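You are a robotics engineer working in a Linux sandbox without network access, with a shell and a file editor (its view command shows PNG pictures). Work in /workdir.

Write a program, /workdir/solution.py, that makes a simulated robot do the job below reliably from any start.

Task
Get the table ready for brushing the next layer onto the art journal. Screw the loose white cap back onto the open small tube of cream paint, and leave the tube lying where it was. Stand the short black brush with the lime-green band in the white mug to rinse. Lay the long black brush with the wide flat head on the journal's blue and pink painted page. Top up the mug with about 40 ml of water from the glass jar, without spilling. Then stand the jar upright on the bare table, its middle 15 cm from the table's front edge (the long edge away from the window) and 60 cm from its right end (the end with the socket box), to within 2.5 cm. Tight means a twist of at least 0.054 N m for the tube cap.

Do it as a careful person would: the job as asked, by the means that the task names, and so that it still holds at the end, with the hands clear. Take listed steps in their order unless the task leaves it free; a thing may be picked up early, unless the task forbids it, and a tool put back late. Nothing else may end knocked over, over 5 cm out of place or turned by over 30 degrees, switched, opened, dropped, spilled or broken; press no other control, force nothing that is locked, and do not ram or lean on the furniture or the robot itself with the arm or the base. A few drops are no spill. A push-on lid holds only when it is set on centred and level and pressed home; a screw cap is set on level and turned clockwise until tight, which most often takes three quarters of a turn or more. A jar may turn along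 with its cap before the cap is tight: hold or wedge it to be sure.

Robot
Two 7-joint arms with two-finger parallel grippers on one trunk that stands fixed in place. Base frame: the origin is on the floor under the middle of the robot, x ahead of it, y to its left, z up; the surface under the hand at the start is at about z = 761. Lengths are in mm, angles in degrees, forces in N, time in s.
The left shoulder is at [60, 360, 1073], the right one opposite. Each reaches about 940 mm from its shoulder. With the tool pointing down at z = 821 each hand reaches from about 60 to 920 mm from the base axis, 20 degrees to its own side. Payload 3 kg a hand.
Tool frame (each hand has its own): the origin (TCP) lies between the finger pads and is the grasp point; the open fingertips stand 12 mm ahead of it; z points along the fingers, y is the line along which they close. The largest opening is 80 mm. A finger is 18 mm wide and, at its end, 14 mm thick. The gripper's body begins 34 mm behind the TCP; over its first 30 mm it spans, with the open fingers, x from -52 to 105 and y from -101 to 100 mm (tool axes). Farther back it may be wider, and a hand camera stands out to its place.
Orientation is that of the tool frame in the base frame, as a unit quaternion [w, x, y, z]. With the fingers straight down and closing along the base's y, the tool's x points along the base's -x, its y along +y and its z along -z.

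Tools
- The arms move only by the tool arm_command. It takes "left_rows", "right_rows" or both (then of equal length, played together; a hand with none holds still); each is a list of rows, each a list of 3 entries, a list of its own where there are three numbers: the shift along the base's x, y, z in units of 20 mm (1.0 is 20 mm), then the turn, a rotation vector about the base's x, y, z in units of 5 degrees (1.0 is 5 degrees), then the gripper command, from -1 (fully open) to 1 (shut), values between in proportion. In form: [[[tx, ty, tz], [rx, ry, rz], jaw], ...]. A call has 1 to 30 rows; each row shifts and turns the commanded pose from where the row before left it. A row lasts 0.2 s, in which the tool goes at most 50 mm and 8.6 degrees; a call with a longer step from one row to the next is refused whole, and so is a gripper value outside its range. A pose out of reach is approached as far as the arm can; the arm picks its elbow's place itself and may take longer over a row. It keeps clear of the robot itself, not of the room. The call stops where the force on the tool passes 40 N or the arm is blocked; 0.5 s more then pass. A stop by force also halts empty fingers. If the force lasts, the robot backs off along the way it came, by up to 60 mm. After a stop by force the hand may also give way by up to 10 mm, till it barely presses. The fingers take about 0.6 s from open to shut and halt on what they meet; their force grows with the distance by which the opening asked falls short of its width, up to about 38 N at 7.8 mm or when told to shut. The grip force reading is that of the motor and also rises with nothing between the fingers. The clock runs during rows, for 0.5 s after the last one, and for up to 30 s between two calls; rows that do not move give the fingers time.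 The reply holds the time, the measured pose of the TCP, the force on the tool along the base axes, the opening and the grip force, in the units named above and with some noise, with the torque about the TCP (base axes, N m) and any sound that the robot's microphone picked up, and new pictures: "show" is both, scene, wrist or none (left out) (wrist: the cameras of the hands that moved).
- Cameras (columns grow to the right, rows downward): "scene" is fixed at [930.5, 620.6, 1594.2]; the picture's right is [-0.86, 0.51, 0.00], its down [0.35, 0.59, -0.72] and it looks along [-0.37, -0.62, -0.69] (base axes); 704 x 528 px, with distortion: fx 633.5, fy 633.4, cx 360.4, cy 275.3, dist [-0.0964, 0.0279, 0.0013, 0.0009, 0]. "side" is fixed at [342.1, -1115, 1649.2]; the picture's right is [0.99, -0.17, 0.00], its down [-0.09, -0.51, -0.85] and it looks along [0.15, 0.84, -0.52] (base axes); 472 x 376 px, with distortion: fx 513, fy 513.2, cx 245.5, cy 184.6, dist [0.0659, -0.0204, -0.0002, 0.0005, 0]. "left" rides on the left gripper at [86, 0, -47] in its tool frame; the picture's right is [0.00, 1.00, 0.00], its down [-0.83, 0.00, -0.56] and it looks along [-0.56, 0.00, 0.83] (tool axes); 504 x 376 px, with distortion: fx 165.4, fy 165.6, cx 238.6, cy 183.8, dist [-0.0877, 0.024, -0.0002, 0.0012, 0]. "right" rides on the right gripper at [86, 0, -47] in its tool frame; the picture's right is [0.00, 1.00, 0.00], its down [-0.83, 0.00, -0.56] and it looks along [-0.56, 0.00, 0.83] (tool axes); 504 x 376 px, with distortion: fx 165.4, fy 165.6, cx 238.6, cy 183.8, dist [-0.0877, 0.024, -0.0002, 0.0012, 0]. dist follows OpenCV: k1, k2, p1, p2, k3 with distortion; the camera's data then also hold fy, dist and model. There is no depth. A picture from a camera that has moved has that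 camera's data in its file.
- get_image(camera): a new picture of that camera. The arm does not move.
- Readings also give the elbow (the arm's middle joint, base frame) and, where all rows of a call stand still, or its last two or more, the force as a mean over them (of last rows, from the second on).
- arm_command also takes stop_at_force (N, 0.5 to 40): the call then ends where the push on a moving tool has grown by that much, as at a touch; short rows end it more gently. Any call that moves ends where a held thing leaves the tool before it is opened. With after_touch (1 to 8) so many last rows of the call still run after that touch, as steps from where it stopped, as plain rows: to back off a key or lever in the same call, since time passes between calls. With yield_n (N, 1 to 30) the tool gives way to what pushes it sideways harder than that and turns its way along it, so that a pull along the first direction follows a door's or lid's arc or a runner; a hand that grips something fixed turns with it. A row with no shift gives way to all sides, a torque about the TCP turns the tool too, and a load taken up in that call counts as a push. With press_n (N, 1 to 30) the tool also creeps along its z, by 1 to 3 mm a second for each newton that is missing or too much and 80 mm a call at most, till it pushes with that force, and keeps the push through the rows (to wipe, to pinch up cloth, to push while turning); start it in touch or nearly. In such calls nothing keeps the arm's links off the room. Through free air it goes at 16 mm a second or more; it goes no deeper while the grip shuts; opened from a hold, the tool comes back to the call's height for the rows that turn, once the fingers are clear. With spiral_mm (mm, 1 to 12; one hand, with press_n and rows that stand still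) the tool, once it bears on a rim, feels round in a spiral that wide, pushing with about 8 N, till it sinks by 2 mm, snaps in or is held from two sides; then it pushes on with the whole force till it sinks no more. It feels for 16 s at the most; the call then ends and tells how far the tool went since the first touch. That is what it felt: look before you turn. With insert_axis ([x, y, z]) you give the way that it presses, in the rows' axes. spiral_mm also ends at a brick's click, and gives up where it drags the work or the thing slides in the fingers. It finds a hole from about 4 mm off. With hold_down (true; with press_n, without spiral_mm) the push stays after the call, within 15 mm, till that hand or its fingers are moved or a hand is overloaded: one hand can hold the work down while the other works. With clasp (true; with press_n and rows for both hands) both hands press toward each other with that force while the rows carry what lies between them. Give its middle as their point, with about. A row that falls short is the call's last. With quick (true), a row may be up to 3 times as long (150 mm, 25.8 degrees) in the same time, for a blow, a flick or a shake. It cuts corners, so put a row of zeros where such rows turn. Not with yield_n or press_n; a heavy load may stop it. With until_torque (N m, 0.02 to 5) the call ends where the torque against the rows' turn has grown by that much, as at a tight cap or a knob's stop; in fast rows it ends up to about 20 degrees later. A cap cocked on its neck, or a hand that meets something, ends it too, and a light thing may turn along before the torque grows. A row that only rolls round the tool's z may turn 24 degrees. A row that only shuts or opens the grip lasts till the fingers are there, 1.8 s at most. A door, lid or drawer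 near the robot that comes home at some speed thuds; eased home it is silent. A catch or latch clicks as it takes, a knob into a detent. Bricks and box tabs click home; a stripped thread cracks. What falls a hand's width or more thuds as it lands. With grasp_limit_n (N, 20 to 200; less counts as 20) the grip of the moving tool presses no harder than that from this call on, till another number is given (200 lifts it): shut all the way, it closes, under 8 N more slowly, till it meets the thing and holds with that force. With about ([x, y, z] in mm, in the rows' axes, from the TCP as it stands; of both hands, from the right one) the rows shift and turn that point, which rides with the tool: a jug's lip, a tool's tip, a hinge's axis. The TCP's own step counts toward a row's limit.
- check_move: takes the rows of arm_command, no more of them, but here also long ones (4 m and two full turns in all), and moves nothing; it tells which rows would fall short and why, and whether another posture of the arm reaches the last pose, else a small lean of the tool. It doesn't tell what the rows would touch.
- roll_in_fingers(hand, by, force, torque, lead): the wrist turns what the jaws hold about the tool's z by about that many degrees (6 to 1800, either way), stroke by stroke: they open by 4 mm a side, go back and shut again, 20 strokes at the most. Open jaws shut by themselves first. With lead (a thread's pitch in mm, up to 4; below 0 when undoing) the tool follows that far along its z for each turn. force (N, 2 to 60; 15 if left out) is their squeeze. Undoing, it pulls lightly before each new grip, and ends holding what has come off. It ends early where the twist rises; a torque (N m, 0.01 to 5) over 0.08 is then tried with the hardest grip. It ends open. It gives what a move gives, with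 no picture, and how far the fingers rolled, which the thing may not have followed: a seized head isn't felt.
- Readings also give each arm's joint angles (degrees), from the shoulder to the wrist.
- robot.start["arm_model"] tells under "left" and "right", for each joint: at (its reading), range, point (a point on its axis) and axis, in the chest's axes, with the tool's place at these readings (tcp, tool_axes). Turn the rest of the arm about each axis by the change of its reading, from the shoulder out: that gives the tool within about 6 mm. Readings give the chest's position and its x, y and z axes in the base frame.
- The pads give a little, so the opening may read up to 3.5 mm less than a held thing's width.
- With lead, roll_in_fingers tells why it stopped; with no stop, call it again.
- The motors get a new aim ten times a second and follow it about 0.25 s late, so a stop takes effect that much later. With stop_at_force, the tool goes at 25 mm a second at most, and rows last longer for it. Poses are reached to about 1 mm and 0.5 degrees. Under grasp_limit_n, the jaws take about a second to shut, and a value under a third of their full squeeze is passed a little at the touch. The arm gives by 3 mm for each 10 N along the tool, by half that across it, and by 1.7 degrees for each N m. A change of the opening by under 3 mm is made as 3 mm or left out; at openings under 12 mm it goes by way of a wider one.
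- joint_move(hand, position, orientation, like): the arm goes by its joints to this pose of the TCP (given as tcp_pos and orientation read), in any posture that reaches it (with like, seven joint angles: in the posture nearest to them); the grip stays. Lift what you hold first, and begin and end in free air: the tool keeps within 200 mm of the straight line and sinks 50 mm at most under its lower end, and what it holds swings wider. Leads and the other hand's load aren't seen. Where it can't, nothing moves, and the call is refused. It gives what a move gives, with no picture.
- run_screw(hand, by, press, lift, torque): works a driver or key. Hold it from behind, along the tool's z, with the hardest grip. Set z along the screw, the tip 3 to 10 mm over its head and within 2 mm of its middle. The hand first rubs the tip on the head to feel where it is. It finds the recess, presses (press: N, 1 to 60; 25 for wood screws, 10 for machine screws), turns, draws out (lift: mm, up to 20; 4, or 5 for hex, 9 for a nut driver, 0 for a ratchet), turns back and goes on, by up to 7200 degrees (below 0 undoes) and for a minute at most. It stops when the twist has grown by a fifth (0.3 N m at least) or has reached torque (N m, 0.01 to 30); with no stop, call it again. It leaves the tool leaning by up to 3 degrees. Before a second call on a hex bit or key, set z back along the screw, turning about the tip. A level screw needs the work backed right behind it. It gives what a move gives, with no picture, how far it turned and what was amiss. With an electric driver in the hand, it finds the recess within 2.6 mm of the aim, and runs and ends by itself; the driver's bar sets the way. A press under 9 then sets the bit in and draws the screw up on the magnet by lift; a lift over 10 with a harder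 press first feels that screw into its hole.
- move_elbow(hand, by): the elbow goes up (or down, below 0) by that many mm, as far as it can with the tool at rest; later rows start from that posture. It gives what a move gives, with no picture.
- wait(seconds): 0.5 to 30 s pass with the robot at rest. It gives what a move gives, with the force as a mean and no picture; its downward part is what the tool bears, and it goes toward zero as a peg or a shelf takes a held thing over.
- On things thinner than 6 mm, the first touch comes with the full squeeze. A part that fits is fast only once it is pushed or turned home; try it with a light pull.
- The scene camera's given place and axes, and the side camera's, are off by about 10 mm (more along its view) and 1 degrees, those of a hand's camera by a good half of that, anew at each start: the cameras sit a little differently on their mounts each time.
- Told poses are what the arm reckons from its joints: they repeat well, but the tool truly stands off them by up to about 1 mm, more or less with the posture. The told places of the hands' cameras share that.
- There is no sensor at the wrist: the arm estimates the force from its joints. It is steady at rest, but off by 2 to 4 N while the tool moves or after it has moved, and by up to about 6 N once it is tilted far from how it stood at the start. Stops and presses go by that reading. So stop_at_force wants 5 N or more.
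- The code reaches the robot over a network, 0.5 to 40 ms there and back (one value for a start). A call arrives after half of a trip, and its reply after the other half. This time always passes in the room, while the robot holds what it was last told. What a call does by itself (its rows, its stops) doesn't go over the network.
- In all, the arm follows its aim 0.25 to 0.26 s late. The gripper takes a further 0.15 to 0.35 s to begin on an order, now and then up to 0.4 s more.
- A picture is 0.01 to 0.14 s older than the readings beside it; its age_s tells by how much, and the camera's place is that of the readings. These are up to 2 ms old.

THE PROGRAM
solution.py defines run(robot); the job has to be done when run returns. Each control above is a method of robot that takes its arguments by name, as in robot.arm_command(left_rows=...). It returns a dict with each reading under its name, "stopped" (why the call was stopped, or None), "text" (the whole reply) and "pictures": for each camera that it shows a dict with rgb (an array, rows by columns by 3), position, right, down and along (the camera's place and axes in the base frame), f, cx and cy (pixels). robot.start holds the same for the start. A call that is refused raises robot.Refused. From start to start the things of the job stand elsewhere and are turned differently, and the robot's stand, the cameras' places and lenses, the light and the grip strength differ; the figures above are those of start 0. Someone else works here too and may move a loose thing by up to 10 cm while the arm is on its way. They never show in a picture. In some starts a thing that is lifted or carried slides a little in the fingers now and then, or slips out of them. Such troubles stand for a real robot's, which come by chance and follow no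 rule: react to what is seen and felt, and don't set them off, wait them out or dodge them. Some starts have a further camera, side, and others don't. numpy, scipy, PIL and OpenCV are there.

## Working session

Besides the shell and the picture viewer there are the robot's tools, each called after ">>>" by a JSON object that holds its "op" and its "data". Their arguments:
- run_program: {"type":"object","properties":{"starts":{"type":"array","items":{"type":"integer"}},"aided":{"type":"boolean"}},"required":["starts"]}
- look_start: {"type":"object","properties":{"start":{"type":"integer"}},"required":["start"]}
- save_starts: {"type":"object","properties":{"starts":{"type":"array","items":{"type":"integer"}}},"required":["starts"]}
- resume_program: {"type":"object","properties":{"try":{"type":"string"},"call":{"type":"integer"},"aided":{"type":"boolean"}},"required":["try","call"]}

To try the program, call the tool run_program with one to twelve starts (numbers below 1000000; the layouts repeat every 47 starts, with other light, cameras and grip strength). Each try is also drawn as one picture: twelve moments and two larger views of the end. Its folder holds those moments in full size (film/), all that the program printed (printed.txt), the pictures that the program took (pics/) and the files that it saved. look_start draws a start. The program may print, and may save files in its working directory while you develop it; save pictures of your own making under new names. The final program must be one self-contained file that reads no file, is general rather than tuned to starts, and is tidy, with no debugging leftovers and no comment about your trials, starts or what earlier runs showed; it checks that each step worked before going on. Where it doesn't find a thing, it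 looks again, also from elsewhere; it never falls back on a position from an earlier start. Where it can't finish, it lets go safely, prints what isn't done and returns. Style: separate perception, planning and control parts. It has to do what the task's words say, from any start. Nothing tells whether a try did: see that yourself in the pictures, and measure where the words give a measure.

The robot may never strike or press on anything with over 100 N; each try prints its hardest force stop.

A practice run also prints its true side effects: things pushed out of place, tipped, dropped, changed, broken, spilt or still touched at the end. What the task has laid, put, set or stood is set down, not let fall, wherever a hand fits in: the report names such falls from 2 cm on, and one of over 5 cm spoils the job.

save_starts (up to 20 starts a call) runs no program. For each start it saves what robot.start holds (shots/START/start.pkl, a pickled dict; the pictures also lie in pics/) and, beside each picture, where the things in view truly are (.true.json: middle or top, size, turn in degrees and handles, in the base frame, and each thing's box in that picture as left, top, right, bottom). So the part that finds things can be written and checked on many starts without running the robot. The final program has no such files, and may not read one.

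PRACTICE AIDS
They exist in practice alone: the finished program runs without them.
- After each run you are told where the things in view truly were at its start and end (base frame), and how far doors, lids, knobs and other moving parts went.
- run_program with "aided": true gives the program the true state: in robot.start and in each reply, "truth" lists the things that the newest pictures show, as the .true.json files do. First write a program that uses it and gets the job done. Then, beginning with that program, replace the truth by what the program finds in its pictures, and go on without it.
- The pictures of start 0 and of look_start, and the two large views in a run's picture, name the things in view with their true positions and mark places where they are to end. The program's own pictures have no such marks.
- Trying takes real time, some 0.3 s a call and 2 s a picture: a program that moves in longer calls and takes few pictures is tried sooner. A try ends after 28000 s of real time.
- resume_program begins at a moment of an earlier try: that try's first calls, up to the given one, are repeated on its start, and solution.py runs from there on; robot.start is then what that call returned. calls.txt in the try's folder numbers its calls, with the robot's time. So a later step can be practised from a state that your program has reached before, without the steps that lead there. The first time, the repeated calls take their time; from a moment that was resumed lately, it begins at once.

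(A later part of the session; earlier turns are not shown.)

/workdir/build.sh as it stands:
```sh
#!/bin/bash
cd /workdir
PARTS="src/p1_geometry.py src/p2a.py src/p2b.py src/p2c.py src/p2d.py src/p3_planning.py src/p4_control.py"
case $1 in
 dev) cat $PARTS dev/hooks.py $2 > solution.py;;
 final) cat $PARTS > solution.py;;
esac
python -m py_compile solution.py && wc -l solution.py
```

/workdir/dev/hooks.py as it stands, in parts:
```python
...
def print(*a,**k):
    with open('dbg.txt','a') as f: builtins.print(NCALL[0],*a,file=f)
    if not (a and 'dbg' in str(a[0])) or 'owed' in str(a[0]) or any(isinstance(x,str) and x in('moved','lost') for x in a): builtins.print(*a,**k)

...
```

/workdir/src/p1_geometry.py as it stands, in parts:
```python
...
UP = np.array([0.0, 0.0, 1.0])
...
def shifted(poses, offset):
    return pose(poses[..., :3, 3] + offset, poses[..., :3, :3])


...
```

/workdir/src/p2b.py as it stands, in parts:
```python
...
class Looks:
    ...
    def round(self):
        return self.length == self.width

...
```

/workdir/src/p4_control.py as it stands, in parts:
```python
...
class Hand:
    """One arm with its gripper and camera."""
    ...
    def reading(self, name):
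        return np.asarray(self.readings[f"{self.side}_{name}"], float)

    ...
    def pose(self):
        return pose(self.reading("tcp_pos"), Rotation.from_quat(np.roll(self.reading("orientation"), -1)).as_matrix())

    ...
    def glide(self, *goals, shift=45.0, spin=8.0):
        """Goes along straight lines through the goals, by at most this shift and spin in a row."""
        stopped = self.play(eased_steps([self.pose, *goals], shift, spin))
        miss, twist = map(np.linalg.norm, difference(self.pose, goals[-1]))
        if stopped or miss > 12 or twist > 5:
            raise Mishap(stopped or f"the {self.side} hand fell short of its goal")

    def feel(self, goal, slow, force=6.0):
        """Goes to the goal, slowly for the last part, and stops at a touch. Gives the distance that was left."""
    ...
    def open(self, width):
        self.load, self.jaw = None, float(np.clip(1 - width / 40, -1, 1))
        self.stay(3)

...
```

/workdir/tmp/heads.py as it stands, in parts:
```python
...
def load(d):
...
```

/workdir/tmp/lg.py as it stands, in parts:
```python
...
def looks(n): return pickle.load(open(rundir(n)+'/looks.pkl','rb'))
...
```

View /workdir/tmp/m.png

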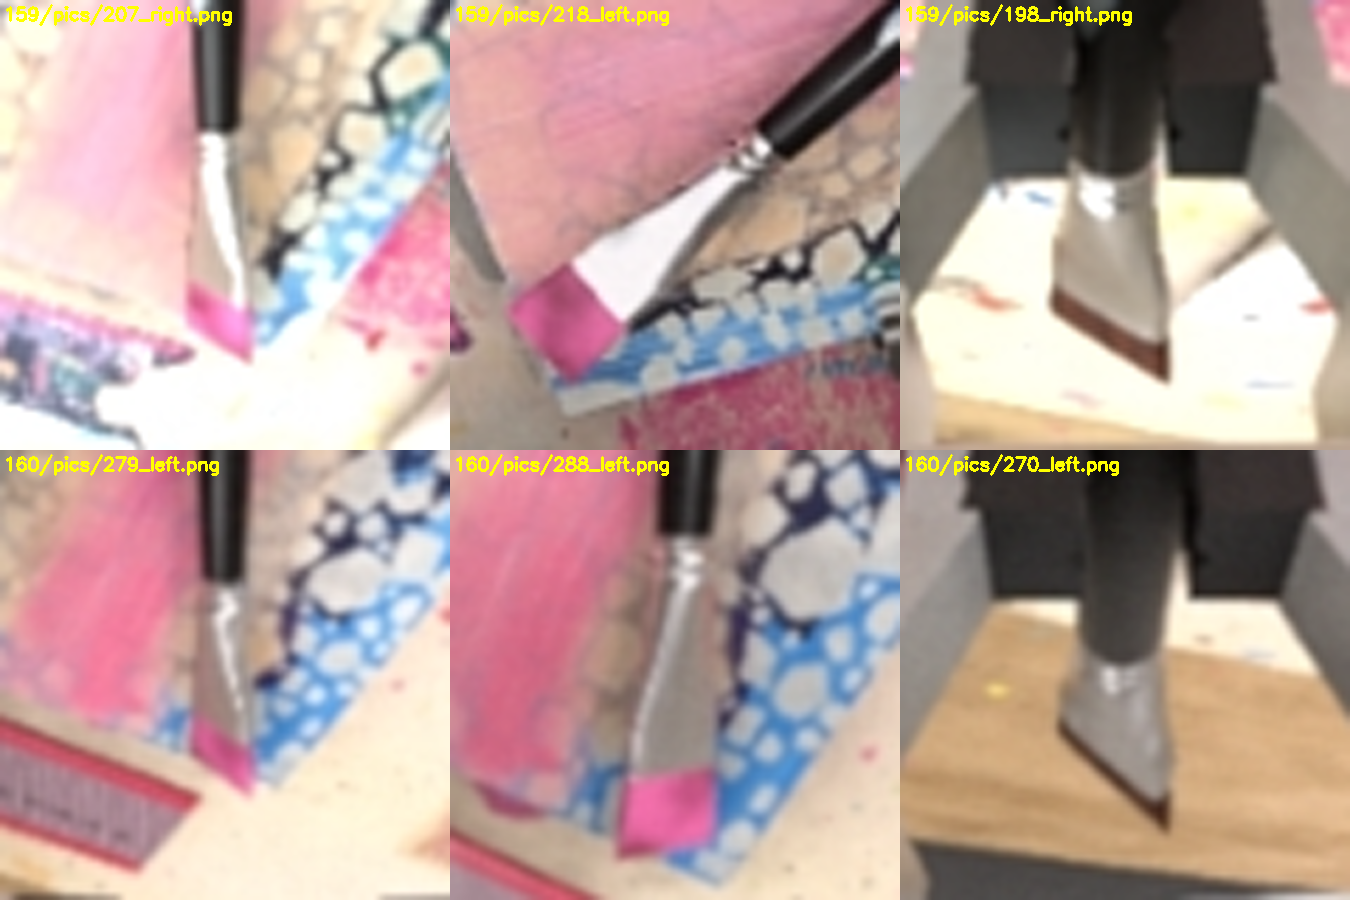

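```bash
cd /workdir; cat dev/hooks.py; cat dev/x_probe.py | head -40; python - <<'E'
import json
j=json.load(open('/workdir/shots/0/pics/000_scene.true.json')) if __import__('os').path.exists('/workdir/shots/0/pics/000_scene.true.json') else None
print([t for t in (j if isinstance(j,list) else j.get('things',j)) if 'brush' in str(t) or 'cream' in str(t)])
E
```

```text
# ---- development hooks
import pickle,sys,time,traceback
TRUTH={}; SHOTS=[]; JOB=[]; NCALL=[0]; LOG=[]
WATCH=('small cream paint tube','lime-banded brush','wide flat brush','rinsing mug','water jar','art journal','cap')
class Spy:
    def __init__(s,robot):
        s.r=robot; s.start=robot.start; s.Refused=robot.Refused; s.note(robot.start)
    def note(s,r):
        for t in r.get('truth') or []:
            n=t['name']
            if n=='tube cap': n='cap' if 33<max(t['size'])<40 and min(t['size'])>17 and sorted(t['size'])[1]>33 else 'othercap'
            o=TRUTH.get(n)
            if o and n in WATCH and JOB and np.linalg.norm(np.subtract(o['centre'],t['centre']))>12:
                d=[np.round(h.pose[:3,3]-o['centre']) for h in JOB[0].hands.values()]
                if all(np.linalg.norm(x)>30 or h.jaw<1 for x,h in zip(d,JOB[0].hands.values())) and all(h.jaw<1 for h in JOB[0].hands.values()): print('  MOVED',n,o['centre'],o['yaw'],'->',t['centre'],t['yaw'],'call',NCALL[0],'hands',*d)
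            TRUTH[n]=t
    def __getattr__(s,n):
        f=getattr(s.r,n)
        def g(**k):
            NCALL[0]+=1; r=f(**k); s.note(r)
            LOG.append((NCALL[0],n,k,{a:b for a,b in r.items() if a not in('pictures',)}))
            for l in r['text'].split('\n'):
                if any(w in l for w in('sound','hear','thud','click','crack')): print('  SOUND',NCALL[0],l[:150])
            if r.get('stopped') and 'stop_at_force' not in k: print('  STOP',NCALL[0],n,r['stopped'])
            if n=='get_image':
                fr=sys._getframe(); names=[]
                while fr: names.append(fr.f_code.co_name); fr=fr.f_back
                names=[x for x in names if x not in('g','_w','picture','look','<listcomp>','<lambda>')]
                h=JOB[0].hands.get(k['camera'])
                SHOTS.append(dict(call=NCALL[0],side=k['camera'],pic=r['pictures'][k['camera']],truth=r.get('truth'),where=names[:names.index('run')][::-1] if 'run' in names else names,
                    poses={a:b.pose for a,b in JOB[0].hands.items()},pose=h.pose if h else None,width=h.width if h else None,t=JOB[0].hands['left'].readings['t'],things=dict((a,(b.x,b.y,b.yaw)) for a,b in JOB[0].scene.things.items())))
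            return r
        return g
_init=Job.__init__
def _i(self,robot): _init(self,robot); JOB.append(self)
Job.__init__=_i
_run=run
def run(robot):
    t0=time.process_time()
    try: _run(Spy(robot))
    except Exception: traceback.print_exc(limit=-3,file=sys.stdout)
    finally:
        pickle.dump(SHOTS,open('looks.pkl','wb')); pickle.dump(LOG,open('log.pkl','wb')); print('cpu',round(time.process_time()-t0))
import builtins
def print(*a,**k):
    with open('dbg.txt','a') as f: builtins.print(NCALL[0],*a,file=f)
    if not (a and 'dbg' in str(a[0])) or 'owed' in str(a[0]) or any(isinstance(x,str) and x in('moved','lost') for x in a): builtins.print(*a,**k)

def _wrap(owner,name,tell):
    f=owner[name] if isinstance(owner,dict) else getattr(owner,name)
    def g(*a,**k):
        r=f(*a,**k)
        t=tell(r,*a,**k)
        if t is not None: print('  dbg',sys._getframe(1).f_code.co_name,name,*t)
        return r
    if isinstance(owner,dict): owner[name]=g
    else: setattr(owner,name,g)
_r=lambda x:None if x is None else np.round(np.array(x,float),1)
_G=globals()
_wrap(_G,'best_fit',lambda r,v,n,*a:(n,_r([r[0].x,r[0].y,r[0].yaw]),round(r[1],2)))
_wrap(_G,'find_neck',lambda r,v,g:(None if r is None else _r(r-g),))
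_wrap(_G,'water_level',lambda r,*a:(_r(r),))
_wrap(_G,'find_held_jar',lambda r,v,h:(_r((r-h)[:3,3]),))
_wrap(_G,'brush_grip',lambda r,s,n,sh:(n,sh[0],_r(r[2][0])) if len(sh)==1 else None)
_wrap(Hand,'feel',lambda r,h,*a,**k:(h.side,_r(r)))
_wrap(Hand,'shut',lambda r,h,*a,**k:(h.side,h.width,h.reading('grip_force')))
_wrap(Hand,'call',lambda r,h,c,**k:(r['fingers rolled'],) if c=='roll_in_fingers' else None)
_wrap(Sight,'relocate',lambda r,s,n,*a:(n,r,s.scene.things[n]) if r in('moved','lost') else None)
_wj=Job.water_in_jar
def _w(self):
    v=_wj(self); print('  dbg owed',round(40-((self.first_volume or v)-v),1),round(v,1)); return v
Job.water_in_jar=_w

def run(robot):
    s=robot.start
    print({k:v for k,v in s.items() if any(w in k for w in('stop','tcp','force','torque','width'))})
[{'name': 'small cream paint tube', 'centre': [430.0, 180.0, 772.0], 'size': [46.0, 35.0, 132.0], 'yaw': -90.0, 'tilt': 82, 'foot_top_z': [746.0, 798.0], 'box': [447, 338, 520, 382]}, {'name': 'lime-banded brush', 'centre': [638.0, 29.0, 766.0], 'size': [163.0, 12.0, 10.0], 'yaw': 1.0, 'tilt': 1, 'foot_top_z': [760.0, 772.0], 'box': [281, 330, 367, 376]}, {'name': 'wide flat brush', 'centre': [841.0, -218.0, 767.0], 'size': [214.0, 19.0, 12.0], 'yaw': 156.0, 'tilt': 1, 'foot_top_z': [760.0, 774.0], 'box': [101, 295, 220, 310]}, {'name': 'wide flat brush bristles', 'centre': [736.0, -171.0, 766.0], 'moves': 'turns', 'axis': [-0.41, -0.91, 0.0], 'pivot': [743.0, -174.0, 766.0], 'now': 0.1, 'shut_open': [-45.0, 45.0], 'box': [220, 294, 232, 304]}, {'name': 'cream paint dab', 'centre': [589.0, -62.0, 765.0], 'moves': 'slides', 'axis': [0.0, 0.0, -1.0], 'now': -0.0, 'shut_open': [0.0, 1.0], 'box': [320, 300, 331, 314]}]
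```

```bash
cd /workdir && sed -n 1,397p src/p3_planning.py
```

```text
# ======================================================================================
# Planning
# ======================================================================================

TRAVEL_HEIGHT = 330.0
FINGER_TIP, FINGER_HALF_WIDTH, FINGER_THICKNESS = 12.0, 9.0, 14.0
CAP_GRIP_HEIGHT, TUBE_GRIP_HEIGHT, TUBE_GRIP_AHEAD = 13.5, 14.5, 18.0
NECK_IN_HAND = np.array([TUBE_GRIP_AHEAD - TUBE_LENGTH / 2, 0.0, 1.2])
CAPPING_YAW = 100.0
CAPPING_AXES = tool_axes(CAPPING_YAW)
LEANING_TILT, LEANING = 20.0, {"back": 40.0, "least": 70.0}
POURING_TILTS = {"brim": 38.0, "flowing": 62.0, "peak": 84.0}
ELBOW_SWING = np.array([-0.7, 0, 1, 0, -0.8, 0, 0])
PEERING_HEIGHT = 55.0
WEIR_RATE, WEIR_HOLDS_BACK = 0.00206, 6.0
JAR_GRIP_HEIGHT, JAR_NECK_GRIP_HEIGHT, JAR_LIFTS = 84.0, 124.5, (34.0, 115.0)


def box_points(low, high, spacing):
    axes = [np.linspace(a, b, int(np.ceil((b - a) / spacing)) + 1) for a, b in zip(low, high)]
    points = np.stack(combinations(*axes), -1)
    return points[((points == low) | (points == high)).any(1)]


HAND_BODY = np.vstack([box_points([-24, -102, -100], [24, 102, -34], 24),
                       box_points([-52, -22, -85], [-26, 22, -34], 26),
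                       box_points([62, -24, -95], [106, 24, -34], 24)]
                      + [ring(52, z, 12) for z in (-110, -140, -170)])
ARM_BALL = np.vstack([ring(62, 0, 12), ring(44, -44, 8), [[0, 0, -62]]])
JAR_SHELL = np.vstack([ring(JAR_RADIUS, z, 16) for z in (0, 24, 48, 72, 96)]
                      + [ring(JAR_NECK, z, 16) for z in (112, JAR_HEIGHT)])


def finger_points(opening):
    inner = opening / 2
    one = np.vstack([box_points([-FINGER_HALF_WIDTH, inner, -8], [FINGER_HALF_WIDTH, inner + FINGER_THICKNESS, FINGER_TIP], 10),
                     box_points([-10, inner, -34], [10, inner + 26, -20], 20)])
    return np.vstack([one, one * [1, -1, 1]])


POURING_HAND = np.vstack([HAND_BODY, finger_points(2 * JAR_RADIUS)])


class Arm:
    """Kinematics of one arm, for many postures at once."""

    def __init__(self, model, chest, side):
        self.side = side
        self.rest = np.radians(model["at"])
        self.low, self.high = np.radians(model["range"]).T
        self.points = carried(chest, np.array(model["point"]))
        self.axes = unit(model["axis"]) @ chest[:3, :3].T
        self.tool = chest @ pose(model["tcp"], Rotation.from_matrix(np.transpose(model["tool_axes"])).as_matrix())
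        self.cross = np.array([np.cross(np.eye(3), axis) for axis in self.axes])
        self.shoulder = self.points[0]

    def forward(self, q):
        """The tool's pose and each joint's point and axis."""
        axes, origin = np.tile(np.eye(3), (len(q), 1, 1)), np.zeros((len(q), 3))
        joints, spins = [], []
        for angle, point, axis, cross in zip((q - self.rest).T[..., None, None], self.points, self.axes, self.cross):
            joints.append(axes @ point + origin)
            spins.append(axes @ axis)
            axes = axes @ (np.eye(3) + np.sin(angle) * cross + (1 - np.cos(angle)) * (cross @ cross))
            origin = joints[-1] - axes @ point
        return pose(origin, axes) @ self.tool, np.stack(joints, 1), np.stack(spins, 1)

    def approach(self, q, goal, rounds):
        """Least joint motion towards the goal, as the robot makes it; joint limits are not applied."""
        lever = 200.0
        for remaining in range(rounds, -1, -1):
            tool, joints, spins = self.forward(q)
            shift, spin = difference(tool, goal)
            error = np.hstack([shift, lever * np.radians(spin)])
            if not remaining:
                return q, np.linalg.norm(error, axis=1), joints
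            rates = np.concatenate([np.cross(spins, tool[:, None, :3, 3] - joints), lever * spins], 2)
            damping = np.eye(6) * (25 + 0.02 * (error ** 2).sum(1))[:, None, None]
            step = (rates @ np.linalg.solve(np.swapaxes(rates, 1, 2) @ rates + damping, error[..., None]))[..., 0]
            q = q + step * np.minimum(1, 0.4 / np.abs(step).max(1).clip(1e-9))[:, None]

    def postures(self, goals, swivels=0.0, twists=0.0):
        """One posture for each goal, found from an elbow swung sideways by the swivel and a twisted forearm."""
        q = np.tile([0.0, 40, 0, 95, 0, 50, 0], (len(goals), 1))
        q[:, 0], q[:, 4] = yaw_of(goals[:, :3, 3] - self.shoulder), twists
        q = np.radians(q + np.multiply.outer(swivels, ELBOW_SWING))
        facing = np.swapaxes(self.forward(q)[0][:, :3, :3], 1, 2) @ goals[:, :3, :3]
        q[:, 6] = np.arctan2(facing[:, 1, 0] - facing[:, 0, 1], facing[:, 0, 0] + facing[:, 1, 1])
        q, error, _ = self.approach(q, goals, 22)
        middle = (self.low + self.high) / 2
        return middle + np.radians(wrap(np.degrees(q - middle))), error

    def strain(self, q, joints):
        """Cost of nearing a joint limit, full stretch, full fold or the trunk; infinite beyond them."""
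        room, elbow = np.degrees(np.minimum(q - self.low, self.high - q)), np.degrees(q[:, 3])
        room[:, 3] = np.minimum(elbow - 30, room[:, 3] - 6)
        inward = (200 - joints[:, 3, 1] * np.sign(self.shoulder[1])).clip(0)
        cost = ((1 - room / 15).clip(0) ** 2).sum(1) * 4 + ((elbow - 143).clip(0) / 10) ** 2 + (inward / 100) ** 2
        return np.where(room.min(1) < 2, np.inf, cost)

    def reaches(self, goals):
        """Whether upper arm and forearm are long enough for these tool poses."""
        elbow, wrist = self.points[3], self.points[5]
        x, y, z = carried(np.linalg.inv(self.tool), wrist[None])[0]
        shoulder = np.einsum("...i,...ij->...j", self.shoulder - goals[..., :3, 3], goals[..., :3, :3])
        needed = np.hypot(np.hypot(shoulder[..., 0], shoulder[..., 1]) - np.hypot(x, y), shoulder[..., 2] - z)
        return needed < np.linalg.norm(elbow - self.shoulder) + np.linalg.norm(wrist - elbow) - 1.5


class Relief:
    """Heights of all that stands on the table, grown sideways and upwards by ever wider margins."""
    GRID = Grid(160, 1120, -720, 720, 2.0)
    MARGINS = ((4.0, 2.0), (8.0, 5.0), (16.0, 10.0))
    CLUTTER_DOUBT = 8.0

    def __init__(self, scene, without=()):
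        self.xy = self.GRID.points(0)[..., :2]
        self.height = np.zeros(self.GRID.shape, np.float32)
        for name, spot in scene.things.items():
            if name not in without:
                self.add_thing(name, spot)
        if scene.standing_brush is not None and "short brush" not in without:
            foot, top = scene.standing_brush - UP * TABLE
            self.add_rod((foot + top) / 2 + UP * 6, top + UP * 6, 8)
        clutter = 0 * self.height if scene.clutter is None else scene.clutter[CLUTTER_GRID.cells(self.xy)]
        certain = np.maximum(self.height, clutter - self.CLUTTER_DOUBT)
        self.height = np.maximum(self.height, clutter)
        self.grown = [self.grow(certain, 0, 0)] + [self.grow(self.height, *margin) for margin in self.MARGINS]

    def add_thing(self, name, spot):
        if name == "page":
            self.lift(on_page(spot, self.xy, -3), PAGE_HEIGHT)
        elif name == "mug":
            self.add_rod(spot.point(MUG_HEIGHT), spot.point(MUG_HEIGHT), MUG_RADIUS)
            self.add_rod(spot.point(MUG_HEIGHT - 8), spot.point(MUG_HEIGHT - 14, MUG_HANDLE - 8), 9)
        elif name == "jar":
            self.add_rod(spot.point(JAR_HEIGHT), spot.point(JAR_HEIGHT), JAR_RADIUS)
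        elif name == "cap":
            self.add_rod(spot.point(CAP_HEIGHT), spot.point(CAP_HEIGHT), CAP_RADIUS)
        elif name == "tipped cap":
            self.add_rod(spot.point(2 * CAP_RADIUS), spot.point(2 * CAP_RADIUS), CAP_RADIUS)
        elif name == "tube":
            self.add_rod(spot.point(15, 20 - TUBE_LENGTH / 2), spot.point(38, TUBE_LENGTH / 2 - 15), 22)
        else:
            half, radius = BRUSH_LENGTH[name] / 2, BRUSH_RADIUS[name]
            self.add_rod(spot.point(2 * radius + 1, -half), spot.point(2 * radius + 1, half), radius + 1)

    def add_rod(self, a, b, radius):
        span, offset = (b - a)[:2], self.xy - a[:2]
        share = (offset @ span / max(span @ span, 1e-9)).clip(0, 1)
        self.lift(np.linalg.norm(offset - share[..., None] * span, axis=-1) <= radius, a[2] + share * (b[2] - a[2]))

    def lift(self, where, height):
        self.height = np.maximum(self.height, np.where(where, height, 0)).astype(np.float32)

    def grow(self, height, sideways, upwards):
        size = 2 * int(sideways / self.GRID.step) + 1
        grown = cv2.dilate(height, cv2.getStructuringElement(cv2.MORPH_ELLIPSE, (size, size)))
        return np.where(grown > 0, grown + upwards + TABLE, -np.inf)

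    def risk(self, points, costs, floor):
        """For each set of points, the cost of the narrowest margin that it enters."""
        cells, z = self.GRID.cells(points), points[..., 2]
        risk = np.where((z < TABLE + floor).any(-1), np.inf, 0.0)
        for grown, cost in zip(self.grown, costs):
            risk = np.maximum(risk, np.where((z < grown[cells]).any(-1), cost, 0.0))
        return risk

    def hand_risk(self, poses, opening):
        return (self.risk(carried(poses, HAND_BODY), (np.inf, 8, 3, 0.8), 9)
                + self.risk(carried(poses, finger_points(opening)), (np.inf, 1.5, 0.5, 0), 0))

    def load_risk(self, poses, load):
        return self.risk(carried(poses, load), (np.inf, 1, 0.3, 0), -3)

    def arm_risk(self, joints):
        elbow, wrist, flange = joints[:, 3], joints[:, 4], joints[:, 6]
        balls = np.stack([flange, wrist] + [wrist + (elbow - wrist) * share for share in (0.2, 0.4, 0.7, 1.0)], 1)
        return self.risk((balls[:, :, None] + ARM_BALL).reshape(len(joints), -1, 3), (np.inf, np.inf, np.inf, 2), 10)

    def is_free(self, points):
        return np.isinf(self.grown[-1][self.GRID.cells(points)]).all(-1)


@dataclass
class Options:
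    """Many routes of one shape for one arm: named tool poses in order, and what each route costs."""
    arm: Arm
    poses: dict
    cost: np.ndarray
    opening: float
    tightest: str
    load: np.ndarray = None
    loaded: tuple = ()
    notes: dict = field(default_factory=dict)
    twists: tuple = (0.0,)
    drifts: tuple = ()

    def subset(self, chosen):
        return replace(self, poses=entries(self.poses, chosen), cost=self.cost[chosen], notes=entries(self.notes, chosen),
                       load=None if self.load is None else self.load[chosen])

    def risk(self, relief, poses, names):
        risk = relief.hand_risk(poses, self.opening)
        return risk + relief.load_risk(poses, self.load) if set(names) <= set(self.loaded) else risk

    def screened(self, relief):
        """The routes whose named poses are near enough and clear, cheapest first."""
        options = self.subset(np.all([self.arm.reaches(p) for p in self.poses.values()], 0) & np.isfinite(self.cost))
        risk = np.zeros(len(options.cost))
        for name in sorted(self.poses, key=lambda name: name != self.tightest):
            risk = np.maximum(risk, options.risk(relief, options.poses[name], [name]))
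            options, risk = options.subset(np.isfinite(risk)), risk[np.isfinite(risk)]
        return options.subset(np.argsort(options.cost + risk, kind="stable"))

    def traced(self, relief, q, names):
        """Follows the named poses from the postures q; gives the postures at each and the worst cost on the way."""
        postures, worst = {names[0]: q}, np.zeros(len(q))
        for a, b in zip(names, names[1:]):
            shift, spin = difference(self.poses[a], self.poses[b])
            steps = int(max(np.linalg.norm(shift, axis=1).max() / 30, np.linalg.norm(spin, axis=1).max() / 10)) + 1
            for share in np.arange(1, steps + 1) / steps:
                goals = between(self.poses[a], self.poses[b], share)
                q, error, joints = self.arm.approach(q, goals, 4)
                cost = self.arm.strain(q, joints) + relief.arm_risk(joints) + self.risk(relief, goals, [a, b])
                worst = np.maximum(worst, np.where(error > 2, np.inf, cost))
            postures[b] = q
        return postures, worst

    def cost_if_drifting(self, relief, q):
        """The worst cost, up to a bound, should the elbow stand swung aside by the drifts from the postures q."""
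        names, worst = list(self.poses), np.zeros(len(q))
        for drift in self.drifts:
            swung = self.arm.approach(q + np.radians(drift * ELBOW_SWING), self.poses[names[0]], 4)[0]
            worst = np.maximum(worst, self.traced(relief, swung, names)[1])
        return worst.clip(None, 5)


@dataclass
class Route:
    """One chosen route, with the arm's posture at each named pose."""
    side: str
    poses: dict
    postures: dict
    cost: float
    opening: float
    notes: dict


def entries(table, index):
    return {name: column[index] for name, column in table.items()}


def feasible_routes(options, relief, posture=None, batches=4, size=60):
    """Traces the most promising options. With a posture the routes begin in it, else in the best of several."""
    options, routes = options.screened(relief), []
    names = list(options.poses)
    pivot = 0 if posture is not None else names.index(options.tightest)
    if posture is None and len(options.cost):
        options = options.subset(np.arange(min(len(options.cost), 1500)))
        options = options.subset(options.arm.postures(options.poses[options.tightest], np.zeros(len(options.cost)))[1] < 12)
    for first in range(0, min(len(options.cost), batches * size), size):
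        if routes and min(route.cost for route in routes) < options.cost[first] + 1:
            break
        index = np.arange(first, min(first + size, len(options.cost)))
        if posture is None:
            index, swivels, twists = combinations(index, [-70.0, -35.0, 0.0, 35.0, 70.0], options.twists)
            q, error = options.arm.postures(options.poses[options.tightest][index], swivels, twists)
            usable = (error < 0.5) & np.isfinite(options.arm.strain(q, options.arm.forward(q)[1]))
            index, q = index[usable], q[usable]
        else:
            q = np.tile(posture, (len(index), 1))
        if not len(index):
            continue
        batch = options.subset(index)
        earlier, cost_before = batch.traced(relief, q, names[pivot::-1])
        later, cost_after = batch.traced(relief, q, names[pivot:])
        cost = np.maximum(cost_before, cost_after)
        usable = np.isfinite(cost)
        if usable.any():
            cost[usable] = np.maximum(cost[usable], batch.subset(usable).cost_if_drifting(relief, earlier[names[0]][usable]))
        cost += batch.cost
        routes += [Route(options.arm.side, entries(batch.poses, i), entries(earlier | later, i), cost[i], options.opening,
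                         entries(batch.notes, i))
                   for i in np.flatnonzero(usable)]
    return sorted(routes, key=lambda route: route.cost)


def eased_steps(path, shift, spin):
    """Poses along straight lines through the path, at most this far apart, with a gentle start and end."""
    poses = []
    for a, b in zip(path, path[1:]):
        length = max(np.linalg.norm(part) / most for part, most in zip(difference(a, b), (shift, spin)))
        pace = np.ones(int(length) + 1 + 2 * (length > 2))
        pace[[0, -1]] = 0.5
        poses += [between(a, b, share) for share in np.cumsum(pace) / pace.sum()]
    return poses


def parking_pose(arm):
    outward = np.sign(arm.shoulder[1])
    return pose(arm.shoulder * [1, 1, 0] + [290, 170 * outward, TABLE + TRAVEL_HEIGHT + 20], tool_axes(20 * outward))


def detour(start, goal):
    """Postures on the way between two others. The hand stays high ahead of the shoulder while the upper arm rolls."""
    rolls, wrists = np.degrees([[start[2], 0, goal[2]], np.linspace(start[6], goal[6], 3)])
    return np.radians([[-roll, 15, roll, 110 - 15 * np.cos(np.radians(roll)), 0, 70, wrist] for roll, wrist in zip(rolls, wrists)])


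def overhead(arm, poses, height):
    """Easy poses at the given height, from which the hand can come down to these poses."""
    offset = poses[..., :3, 3] - arm.shoulder
    distance = np.linalg.norm(offset[..., :2], axis=-1, keepdims=True)
    position = arm.shoulder + offset * distance.clip(330, 700) / distance
    position[..., 2] = height
    fingers = poses[..., :3, 2]
    lean = np.degrees(np.arccos((-fingers[..., 2]).clip(-1, 1)))
    return pose(position, turn(unit(np.cross(UP, fingers)), 0.4 * lean) @ poses[..., :3, :3])


def descent(arm, final, approach):
    """The poses by which a hand comes from travel height to a final pose."""
    above = shifted(approach, UP * 90)
    return {"entry": overhead(arm, above, TABLE + TRAVEL_HEIGHT), "above": above, "near": approach, "final": final}


def cheapest(route_lists):
    return min(itertools.chain(*route_lists), key=lambda route: route.cost, default=None)


def cost_with_load(route):
    """With a load in the hand, it is hard to swing into a posture whose upper arm is rolled over."""
    return route.cost + 2 * (abs(route.postures["entry"][2]) > np.pi / 2)


def with_sequel(routes, kind_of, sequel):
    """The route that is cheapest together with the one that the sequel, a planner, finds to follow it."""
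    best, tried = None, set()
    for route in sorted(routes, key=lambda route: route.cost):
        if kind_of(route) in tried:
            continue
        if len(tried) > (12 if best else 40) or best and route.cost + 1 > best.cost:
            break
        tried.add(kind_of(route))
        following = sequel(route)
        if following and (best is None or route.cost + following.cost < best.cost):
            best = replace(route, cost=route.cost + following.cost)
    return best


def posture_kind(route, stage):
    return route.side, *np.degrees(route.postures[stage]) // 20


def waiting_pose(scene):
    """Where the right hand waits with the cap, low over the bare table."""
    return pose([scene.jar_goal.x + 25, -190, TABLE + 55], tool_axes(40))


def neck_viewpoints(neck):
    """Tool poses from which the camera sees the upright neck past the held cap."""
    axes = tool_axes(CAPPING_YAW + np.array([-60.0, 55, 0]))
    return pose(neck - axes @ [30.0, 0, 34], axes)


def plan_cap_grip(arm, scene):
    yaw, = combinations(np.arange(-120.0, 181, 15))
    grips = pose(scene.things["cap"].point(TABLE + CAP_GRIP_HEIGHT), tool_axes(yaw))
    poses = descent(arm, grips, shifted(grips, UP * 45))
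    neck = np.array([scene.jar_goal.x + 60, 60, TABLE + 200])
    later = {"waiting": waiting_pose(scene)} | {f"view {i}": stop for i, stop in enumerate(neck_viewpoints(neck))}
    poses |= {"lifted": poses["near"]} | {name: np.tile(stop, (len(yaw), 1, 1)) for name, stop in later.items()}
    return cheapest([feasible_routes(Options(arm, poses, np.abs(yaw - 20) / 180, 56, "final"), Relief(scene, ["cap"]))])


def plan_cap_return(arm, scene, start, posture):
    """Brings the held cap from where it is down to the bare table."""
    yaw, aside = combinations(np.arange(-180.0, 180, 20), [0.0, -60, 60])
    finals = pose((waiting_pose(scene)[:3, 3] + aside[:, None] * Y_AXIS) * [1, 1, 0] + UP * (TABLE + CAP_GRIP_HEIGHT), tool_axes(yaw))
    starts = np.tile(start, (len(yaw), 1, 1))
    poses = {"start": starts, "clear": shifted(starts, UP * 30), "over": shifted(finals, UP * (start[2, 3] + 30 - finals[0, 2, 3])),
             "near": shifted(finals, UP * 40), "final": finals}
    cost = np.linalg.norm(difference(starts, finals)[1], axis=1) / 180 + np.abs(aside) / 60
    return cheapest([feasible_routes(Options(arm, poses, cost, 56, "final"), Relief(scene), posture)])


def plan_cap_laying(arms, scene):
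    """Takes a cap that stands on its rim, and tips it far enough to settle on a face."""
    cap, relief = scene.things["tipped cap"], Relief(scene, ["tipped cap"])
    flip, pitch, swing = combinations([0.0, 180], [-18.0, -10, 0], [58.0, 50, 42])
    grips, laid = (pose(cap.point(TABLE + CAP_RADIUS + 0.5), tool_axes(cap.yaw + flip, lean, 180)) for lean in (pitch, pitch + swing))
    later = {"lifted": shifted(grips, UP * 12), "tipped": shifted(laid, UP * 12), "laid": laid, "away": shifted(laid, UP * 50)}
    return cheapest(feasible_routes(Options(arm, descent(arm, grips, shifted(grips, UP * 50)) | later, (58 - swing) / 8, 56, "final"), relief)
                    for arm in arms.values())
```

```bash
cd /workdir && cat > tmp/tilts.py <<'E'
import pickle,glob,sys,numpy as np
for d in sys.argv[1:]:
    try: S=pickle.load(open(d+'/looks.pkl','rb'))
    except Exception as e: continue
    out=[]
    for s in S:
        if 'lay_long_brush' in s['where'] and s['truth']:
            t=[t for t in s['truth'] if t['name']=='wide flat brush']
            out.append((s['where'][-1][:6],t[0]['tilt'] if t else None))
    fin=[t['tilt'] for s in S if s['truth'] for t in s['truth'] if t['name']=='wide flat brush']
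    L=[s for s in S if s['where'][-1]=='lay_long_brush']
    info=''
    if L:
        p=L[-1]['pose']; b=L[-1]['things']['long brush']
        pitch=np.degrees(np.arccos(-p[2,2])); sw=(np.degrees(np.arctan2(p[1,1],p[0,1]))-90-b[2]+180)%360-180
        info=f"{L[-1]['side']} pitch {pitch:.0f} swerve {sw:.0f}"
    print(d[5:],' '.join(f'{b}' for a,b in out[-8:]),'| final',fin[-1] if fin else None,info)
E
python tmp/tilts.py runs/04[0-8]* runs/05[0-8]* runs/03[5-9]* 2>&1 | tail -130
```

```text
/workdir/tmp/tilts.py:15: RuntimeWarning: invalid value encountered in arccos
  pitch=np.degrees(np.arccos(-p[2,2])); sw=(np.degrees(np.arctan2(p[1,1],p[0,1]))-90-b[2]+180)%360-180
040_start103 1 1 1 1 1 1 1 1 | final 1 left pitch 0 swerve 0
040_start104 1 1 1 35 35 35 42 1 | final 1 left pitch 0 swerve 45
040_start105 1 1 36 36 36 36 42 1 | final 1 left pitch nan swerve -0
040_start106 1 1 1 34 34 34 42 1 | final 1 left pitch nan swerve -0
040_start107 1 1 4 31 31 31 42 1 | final 1 left pitch 0 swerve -0
040_start108 1 1 1 38 38 38 42 1 | final 1 left pitch 0 swerve 0
040_start109 1 1 3 3 3 3 1 1 | final 1 left pitch 0 swerve 0
040_start110 1 1 3 5 3 3 1 1 | final 1 left pitch 0 swerve -0
040_start111 1 1 1 4 1 1 1 1 | final 1 left pitch 0 swerve -0
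040_start112 1 1 33 33 33 33 42 1 | final 1 left pitch 0 swerve -0
040_start113 1 1 1 1 1 1 1 1 | final 1 left pitch 0 swerve -0
040_start114 1 1 2 2 2 3 1 1 | final 1 left pitch 0 swerve 0
041_start105  | final None 
042_start105  | final None 
043_start115 1 1 4 4 4 4 0 1 | final 1 left pitch 0 swerve 0
043_start116 1 1 5 7 5 31 42 1 | final 1 left pitch 0 swerve 0
043_start117 1 1 1 1 1 2 1 1 | final 1 left pitch 0 swerve 0
043_start118 1 1 1 4 1 1 1 1 | final 1 left pitch 0 swerve -0
043_start119 1 1 33 35 35 34 42 1 | final 1 left pitch 0 swerve 45
043_start120 42 42 33 34 33 33 42 1 | final 1 left pitch 0 swerve 0
043_start121 1 1 4 4 5 5 0 1 | final 1 left pitch 0 swerve -0
043_start122 1 1 1 32 32 32 42 1 | final 1 left pitch 0 swerve 45
043_start123 1 1 1 1 1 1 1 1 | final 1 left pitch 0 swerve 45
043_start125 1 1 1 10 1 1 1 1 | final 1 left pitch 0 swerve 0
043_start126 1 1 4 30 30 30 42 1 | final 1 left pitch 0 swerve 0
043_start152 1 1 4 4 4 4 0 1 | final 1 left pitch 0 swerve 0
044_start118 1 1 1 5 1 1 1 1 | final 1 left pitch 0 swerve -0
044_start55 1 1 2 2 2 2 1 1 | final 1 left pitch 0 swerve -0
044_start71 1 1 32 33 32 32 42 1 | final 1 left pitch 0 swerve 0
045_start141 1 1 33 33 33 33 42 1 | final 1 left pitch 0 swerve 0
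045_start142 1 1 32 32 32 31 42 1 | final 1 left pitch 0 swerve -0
045_start143 1 1 1 2 2 1 1 1 | final 1 left pitch 0 swerve 0
045_start144 1 1 3 3 3 3 1 1 | final 1 left pitch 0 swerve 0
045_start145 45 45 45 45 45 45 45 1 | final 1 left pitch 0 swerve 0
045_start146 1 1 1 2 1 2 1 1 | final 1 left pitch 0 swerve -0
045_start147 1 1 1 4 1 1 1 1 | final 1 left pitch 1 swerve -0
045_start148 1 1 2 5 2 1 1 1 | final 1 left pitch 0 swerve -0
045_start149 1 1 1 1 1 1 1 1 | final 1 left pitch nan swerve -0
045_start150 1 1 3 4 4 4 1 1 | final 1 left pitch 0 swerve 0
045_start151 1 1 29 29 29 29 42 1 | final 1 left pitch 0 swerve 0
045_start153 1 1 1 1 1 1 1 1 | final 1 left pitch 0 swerve -0
046_start196 1 1 1 1 1 1 1 1 | final 1 left pitch 0 swerve 0
046_start199 1 1 1 0 1 0 1 1 | final 1 left pitch 0 swerve -0
046_start200 1 1 1 4 4 5 42 1 | final 1 left pitch 0 swerve -0
048_start35 1 1 1 1 1 1 1 1 | final 1 left pitch 0 swerve 0
048_start36 1 1 32 32 31 32 42 1 | final 1 left pitch 0 swerve 0
048_start37  | final 1 
054_start37 1 1 3 3 3 3 0 1 | final 1 left pitch 0 swerve -0
055_start37  | final 1 
056_start0  | final 1 
056_start2  | final 1 
057_start128 42 42 34 31 31 31 42 1 | final 1 left pitch nan swerve -0
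057_start129 1 1 7 7 8 8 0 1 | final 1 left pitch 0 swerve -0
057_start130 1 1 1 5 1 1 42 1 | final 1 left pitch 0 swerve 0
057_start131 1 1 35 35 34 35 42 1 | final 1 left pitch nan swerve -0
057_start132 1 1 4 4 4 4 1 1 | final 1 left pitch 0 swerve -0
057_start133 1 1 7 32 32 32 42 1 | final 1 left pitch 0 swerve 0
057_start134 45 45 44 44 44 43 45 0 | final 0 left pitch 0 swerve 45
057_start135 7 7 23 25 25 28 45 1 | final 1 left pitch 0 swerve 0
057_start136 1 1 3 4 4 4 0 1 | final 1 left pitch 0 swerve 0
057_start137 1 1 1 1 1 1 1 1 | final 1 left pitch 0 swerve 0
057_start138 1 1 4 35 35 35 42 1 | final 1 left pitch 0 swerve 0
057_start139 1 1 3 3 3 3 1 1 | final 1 left pitch 0 swerve -0
058_start102 1 1 1 5 5 32 42 1 | final 1 left pitch 0 swerve -0
058_start104 1 1 3 3 3 3 1 1 | final 1 left pitch 0 swerve 0
058_start128 1 1 1 1 0 1 1 1 | final 1 left pitch 0 swerve 0
058_start138 1 1 2 35 32 30 42 1 | final 1 left pitch 0 swerve 0
058_start37 1 1 5 34 34 34 42 1 | final 1 left pitch 0 swerve 0
058_start40 1 1 5 35 31 31 42 1 | final 1 left pitch 0 swerve -0
058_start56 1 1 1 1 1 1 1 1 | final 1 left pitch 0 swerve 45
058_start75 1 1 2 31 31 31 42 1 | final 1 left pitch 0 swerve 0
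035_start30 1 1 32 32 32 32 42 1 | final 1 left pitch 0 swerve 0
035_start31 1 1 1 9 0 1 1 1 | final 1 left pitch 0 swerve -0
035_start58 1 1 3 3 3 4 0 1 | final 1 left pitch 1 swerve -0
035_start59 1 1 4 4 4 4 0 1 | final 1 left pitch 0 swerve -0
035_start60 1 1 8 29 30 30 42 1 | final 1 left pitch 0 swerve 0
035_start61 1 1 6 6 6 6 42 1 | final 1 left pitch 0 swerve 0
035_start62 1 1 3 3 2 3 1 1 | final 1 left pitch 1 swerve -0
035_start63 1 1 12 31 32 32 42 1 | final 1 left pitch 0 swerve -0
035_start64 1 1 1 4 1 1 1 1 | final 1 left pitch 0 swerve -0
035_start65 1 1 1 0 1 0 1 1 | final 1 left pitch 0 swerve 0
035_start67 1 1 4 4 4 5 0 1 | final 1 left pitch 0 swerve 0
035_start69 1 1 3 6 4 4 1 1 | final 1 left pitch 0 swerve 0
036_start70  | final 1 
036_start71  | final 1 
036_start72  | final 1 
036_start73  | final 1 
036_start74  | final 1 
036_start75  | final 1 
036_start76  | final 1 
036_start77  | final 1 
036_start78  | final 1 
036_start79  | final 1 
036_start80  | final 1 
036_start94  | final 1 
037_start70 1 1 33 33 33 33 42 1 | final 1 left pitch 0 swerve 0
037_start71 1 1 29 30 29 29 42 0 | final 0 left pitch 0 swerve 0
037_start72 1 1 30 32 30 30 42 1 | final 1 left pitch 0 swerve -0
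037_start73 1 1 2 8 5 5 1 1 | final 1 left pitch nan swerve 0
037_start74 1 1 1 2 1 1 1 1 | final 1 left pitch 0 swerve 0
037_start75 45 45 45 45 45 45 45 1 | final 1 left pitch 0 swerve 0
037_start76 1 1 29 29 30 30 42 1 | final 1 left pitch 0 swerve 45
037_start77 22 22 22 25 29 29 44 0 | final 0 left pitch 0 swerve 0
037_start78 1 1 2 9 3 2 1 1 | final 1 left pitch 0 swerve -0
037_start79 1 1 5 5 34 34 42 1 | final 1 left pitch 0 swerve -0
037_start80 45 45 45 45 45 45 45 1 | final 1 left pitch 0 swerve -0
037_start94 1 1 0 5 5 5 1 1 | final 1 left pitch 0 swerve -0
038_start77  | final 1 
039_start100 1 1 1 4 1 1 1 1 | final 1 left pitch 0 swerve 0
039_start101 1 1 1 5 1 1 1 1 | final 1 left pitch 0 swerve -0
039_start102 1 1 1 1 1 2 0 1 | final 1 left pitch 0 swerve -0
039_start110 1 1 1 5 2 3 1 1 | final 1 left pitch 0 swerve 45
039_start124 1 1 32 32 32 31 42 1 | final 1 left pitch 0 swerve -135
039_start157 1 1 3 5 4 4 1 1 | final 1 left pitch 0 swerve 0
039_start171 1 1 32 32 32 32 42 1 | final 1 left pitch 1 swerve -0
039_start95 1 1 6 6 6 6 0 1 | final 1 left pitch 0 swerve 0
039_start96 1 1 1 5 5 29 42 1 | final 1 left pitch 0 swerve 0
039_start97 1 1 4 5 5 5 42 1 | final 1 left pitch 0 swerve -0
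039_start98 1 1 1 31 30 30 42 1 | final 1 left pitch 0 swerve -0
039_start99 1 1 1 2 2 2 1 1 | final 1 left pitch 0 swerve 0
```

```bash
cd /workdir && cat > dev/x_touch.py <<'E'

def run(robot):
    import json
    readings=dict(robot.start); readings['arm_model']=pickle.load(open('/workdir/shots/0/start.pkl','rb'))['arm_model'] if 'arm_model' not in readings else readings['arm_model']
    h=Hand(robot,readings,'left'); h.jaw=1.0
    def tilt(tag):
        r=robot.get_image(camera='left')
        t=[t for t in r['truth'] if t['name']=='wide flat brush']
        builtins.print(tag,[(x['centre'],x['yaw'],x['tilt']) for x in t],np.round(h.pose[:3,3],1),h.reading('ft_force'))
    tilt('first'); above=h.pose; builtins.print(np.round(above,2))
    for k in range(2):
        h.glide(shifted(above,-UP*90)); tilt('near')
        left=h.feel(shifted(above,-UP*116),slow=20,force=5.0); tilt(f'down {left:.1f}')
        h.glide(shifted(h.pose,UP*6),shift=1.5); tilt('up6')
        h.glide(above,shift=20.0); tilt('above')
E
./build.sh dev dev/x_touch.py; sed -n 240,253p runs/059_start160/calls.txt; sed -n 176,188p runs/059_start159/calls.txt
```

```text
2536 solution.py
240 494.4 s arm_command
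241 495.4 s arm_command
242 496.4 s wait
243 496.4 s get_image
244 498.8 s arm_command
245 499.9 s joint_move
246 501.7 s arm_command
247 504.2 s arm_command
248 505.1 s arm_command
249 508.9 s arm_command
250 511.1 s arm_command
251 512.1 s wait
252 512.1 s get_image
253 514.9 s arm_command
176 356.9 s wait
177 356.9 s get_image
178 359.6 s arm_command
179 362.4 s joint_move
180 365.3 s joint_move
181 369.2 s arm_command
182 371.8 s arm_command
183 372.7 s arm_command
184 375.9 s arm_command
185 378.0 s arm_command
186 379.1 s wait
187 379.1 s get_image
188 381.7 s arm_command
```

>>> {"op": "resume_program", "data": {"try": "059_start160", "call": 252, "aided": true}}

```text
start 160: the program ran to its end; ended at 532 s after 19 calls; force stops 0; side effects: wide brush doesn't lie flat; picture: runs/060_start160/film.png
truly, at the start (base frame, mm): small cream paint tube middle [430.0, 180.0, 772.0], turned -90.0 degrees; lime-banded brush middle [774.0, -193.0, 766.0], turned 108.0 degrees; rinsing mug middle [843.0, 35.0, 810.0], turned 0.0 degrees; wide flat brush middle [560.0, -164.0, 767.0], turned 22.0 degrees; art journal middle [667.0, 122.0, 766.0], turned -89.0 degrees; water jar middle [918.0, -114.0, 825.0], turned -7.0 degrees; table front top [345.0, 100.0, 760.0], turned -90.0 degrees; clip lever middle [670.0, 201.0, 777.0], turned to -1.5 degrees (shut -31.0, open 30.0); large pink paint tube middle [682.0, 287.0, 774.0], turned -82.0 degrees; bulldog clip middle [669.0, 210.0, 769.0], turned -89.0 degrees; tube cap middle [743.0, 258.0, 779.0], turned 100.0 degrees; nozzle cap middle [774.0, 300.0, 783.0], turned -82.0 degrees; large peach paint tube middle [686.0, 340.0, 774.0], turned -90.0 degrees; painted page middle [667.0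, 122.0, 771.0], turned to -0.0 degrees (shut 0.0, open 180.0); nozzle cap middle [780.0, 340.0, 783.0], turned -90.0 degrees; pink grid ruler middle [524.0, 229.0, 762.0], turned -91.0 degrees
truly, at the end (base frame, mm): small cream paint tube middle [430.0, 177.0, 772.0], turned -90.0 degrees; lime-banded brush middle [832.0, 35.0, 843.0], turned -63.0 degrees; rinsing mug middle [843.0, 35.0, 810.0], turned 0.0 degrees; wide flat brush middle [675.0, 137.0, 776.0], turned -137.0 degrees; art journal middle [667.0, 122.0, 766.0], turned -89.0 degrees; water jar middle [918.0, -114.0, 825.0], turned -7.0 degrees; table front top [345.0, 100.0, 760.0], turned -90.0 degrees; wide flat brush bristles middle [591.0, 60.0, 777.0], turned to -0.1 degrees (shut -45.0, open 45.0); painted page middle [667.0, 122.0, 771.0], turned to -0.0 degrees (shut 0.0, open 180.0); tube cap middle [497.0, 177.0, 781.0], turned -32.0 degrees; clip lever middle [670.0, 201.0, 777.0], turned to -1.5 degrees (shut -31.0, open 30.0); cream paint dab middle [589.0, -63.0, 765.0], slid to -0.0 (shut 0.0, open 1.0); bulldog clip middle [669.0, 210.0, 769.0], turned -89.0 degrees; peach paint dab middle [614.0, -69.0, 765.0], slid to -0.0 (shut 0.0, open 1.0); paint palette middle [658.0, -57.0, 762.0], turned -92.0 degrees; pink paint dab middle [636.0, -72.0, 765.0], slid to -0.0 (shut 0.0, open 1.0)
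truly, parts that move: clip lever turns from -31 (shut) to 30 (open) degrees: -1.5 at the start, -31 to -1.5 on the way, -1.5 at the end; painted page turns from 0 (shut) to 180 (open) degrees: -0 at the start, -0 to -0 on the way, -0 at the end; cream paint dab slides from 0 (shut) to 1 (open) mm: -0 at the start, -0 to 1.1 on the way, -0 at the end; peach paint dab slides from 0 (shut) to 1 (open) mm: -0 at the start, -0 to 1.1 on the way, -0 at the end; pink paint dab slides from 0 (shut) to 1 (open) mm: -0 at the start, -0 to -0 on the way, -0 at the end; wide flat brush bristles turns from -45 (shut) to 45 (open) degrees: 0.1 at the start, -0.1 to 1.9 on the way, -0.1 at the end; red paint dab slides from 0 (shut) to 1 (open) mm: -0 at the start, -0 to -0 on the way, -0 at the end; heat tool switch slides from 0 (shut) to 12 (open) mm: 0 at the start, 0 to 0 on the way, 0 at the end
first [([683.0, 124.0, 776.0], -153.0, 156)] [591.5  80.5 902.8] [2.  0.5 0. ]
[[ 8.800e-01  4.800e-01  0.000e+00  5.915e+02]
 [ 4.800e-01 -8.800e-01  0.000e+00  8.050e+01]
 [ 0.000e+00  0.000e+00 -1.000e+00  9.028e+02]
 [ 0.000e+00  0.000e+00  0.000e+00  1.000e+00]]
near [([683.0, 124.0, 776.0], -153.0, 156)] [591.2  79.9 812.6] [ 2.  -1.5  1.7]
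down 3.8 [([678.0, 132.0, 782.0], -145.0, 176)] [591.6  80.3 790.6] [1.4 0.3 2.6]
up6 [([680.0, 131.0, 776.0], -145.0, 151)] [591.9  80.3 796.1] [ 2.5 -1.4 -0.7]
above [([680.0, 131.0, 776.0], -145.0, 151)] [590.9  81.4 903. ] [ 2.4 -1.9  0.1]
near [([680.0, 131.0, 776.0], -145.0, 151)] [591.3  79.9 812.5] [ 3.  -1.5  0.5]
down 4.8 [([673.0, 140.0, 778.0], -137.0, 178)] [591.6  79.8 791.6] [0.5 0.  3.3]
up6 [([675.0, 137.0, 776.0], -137.0, 151)] [591.4  79.6 796.8] [ 0.4 -1.2  0.1]
above [([675.0, 137.0, 776.0], -137.0, 151)] [591.5  80.6 903.4] [ 4.1  0.1 -1.5]
```

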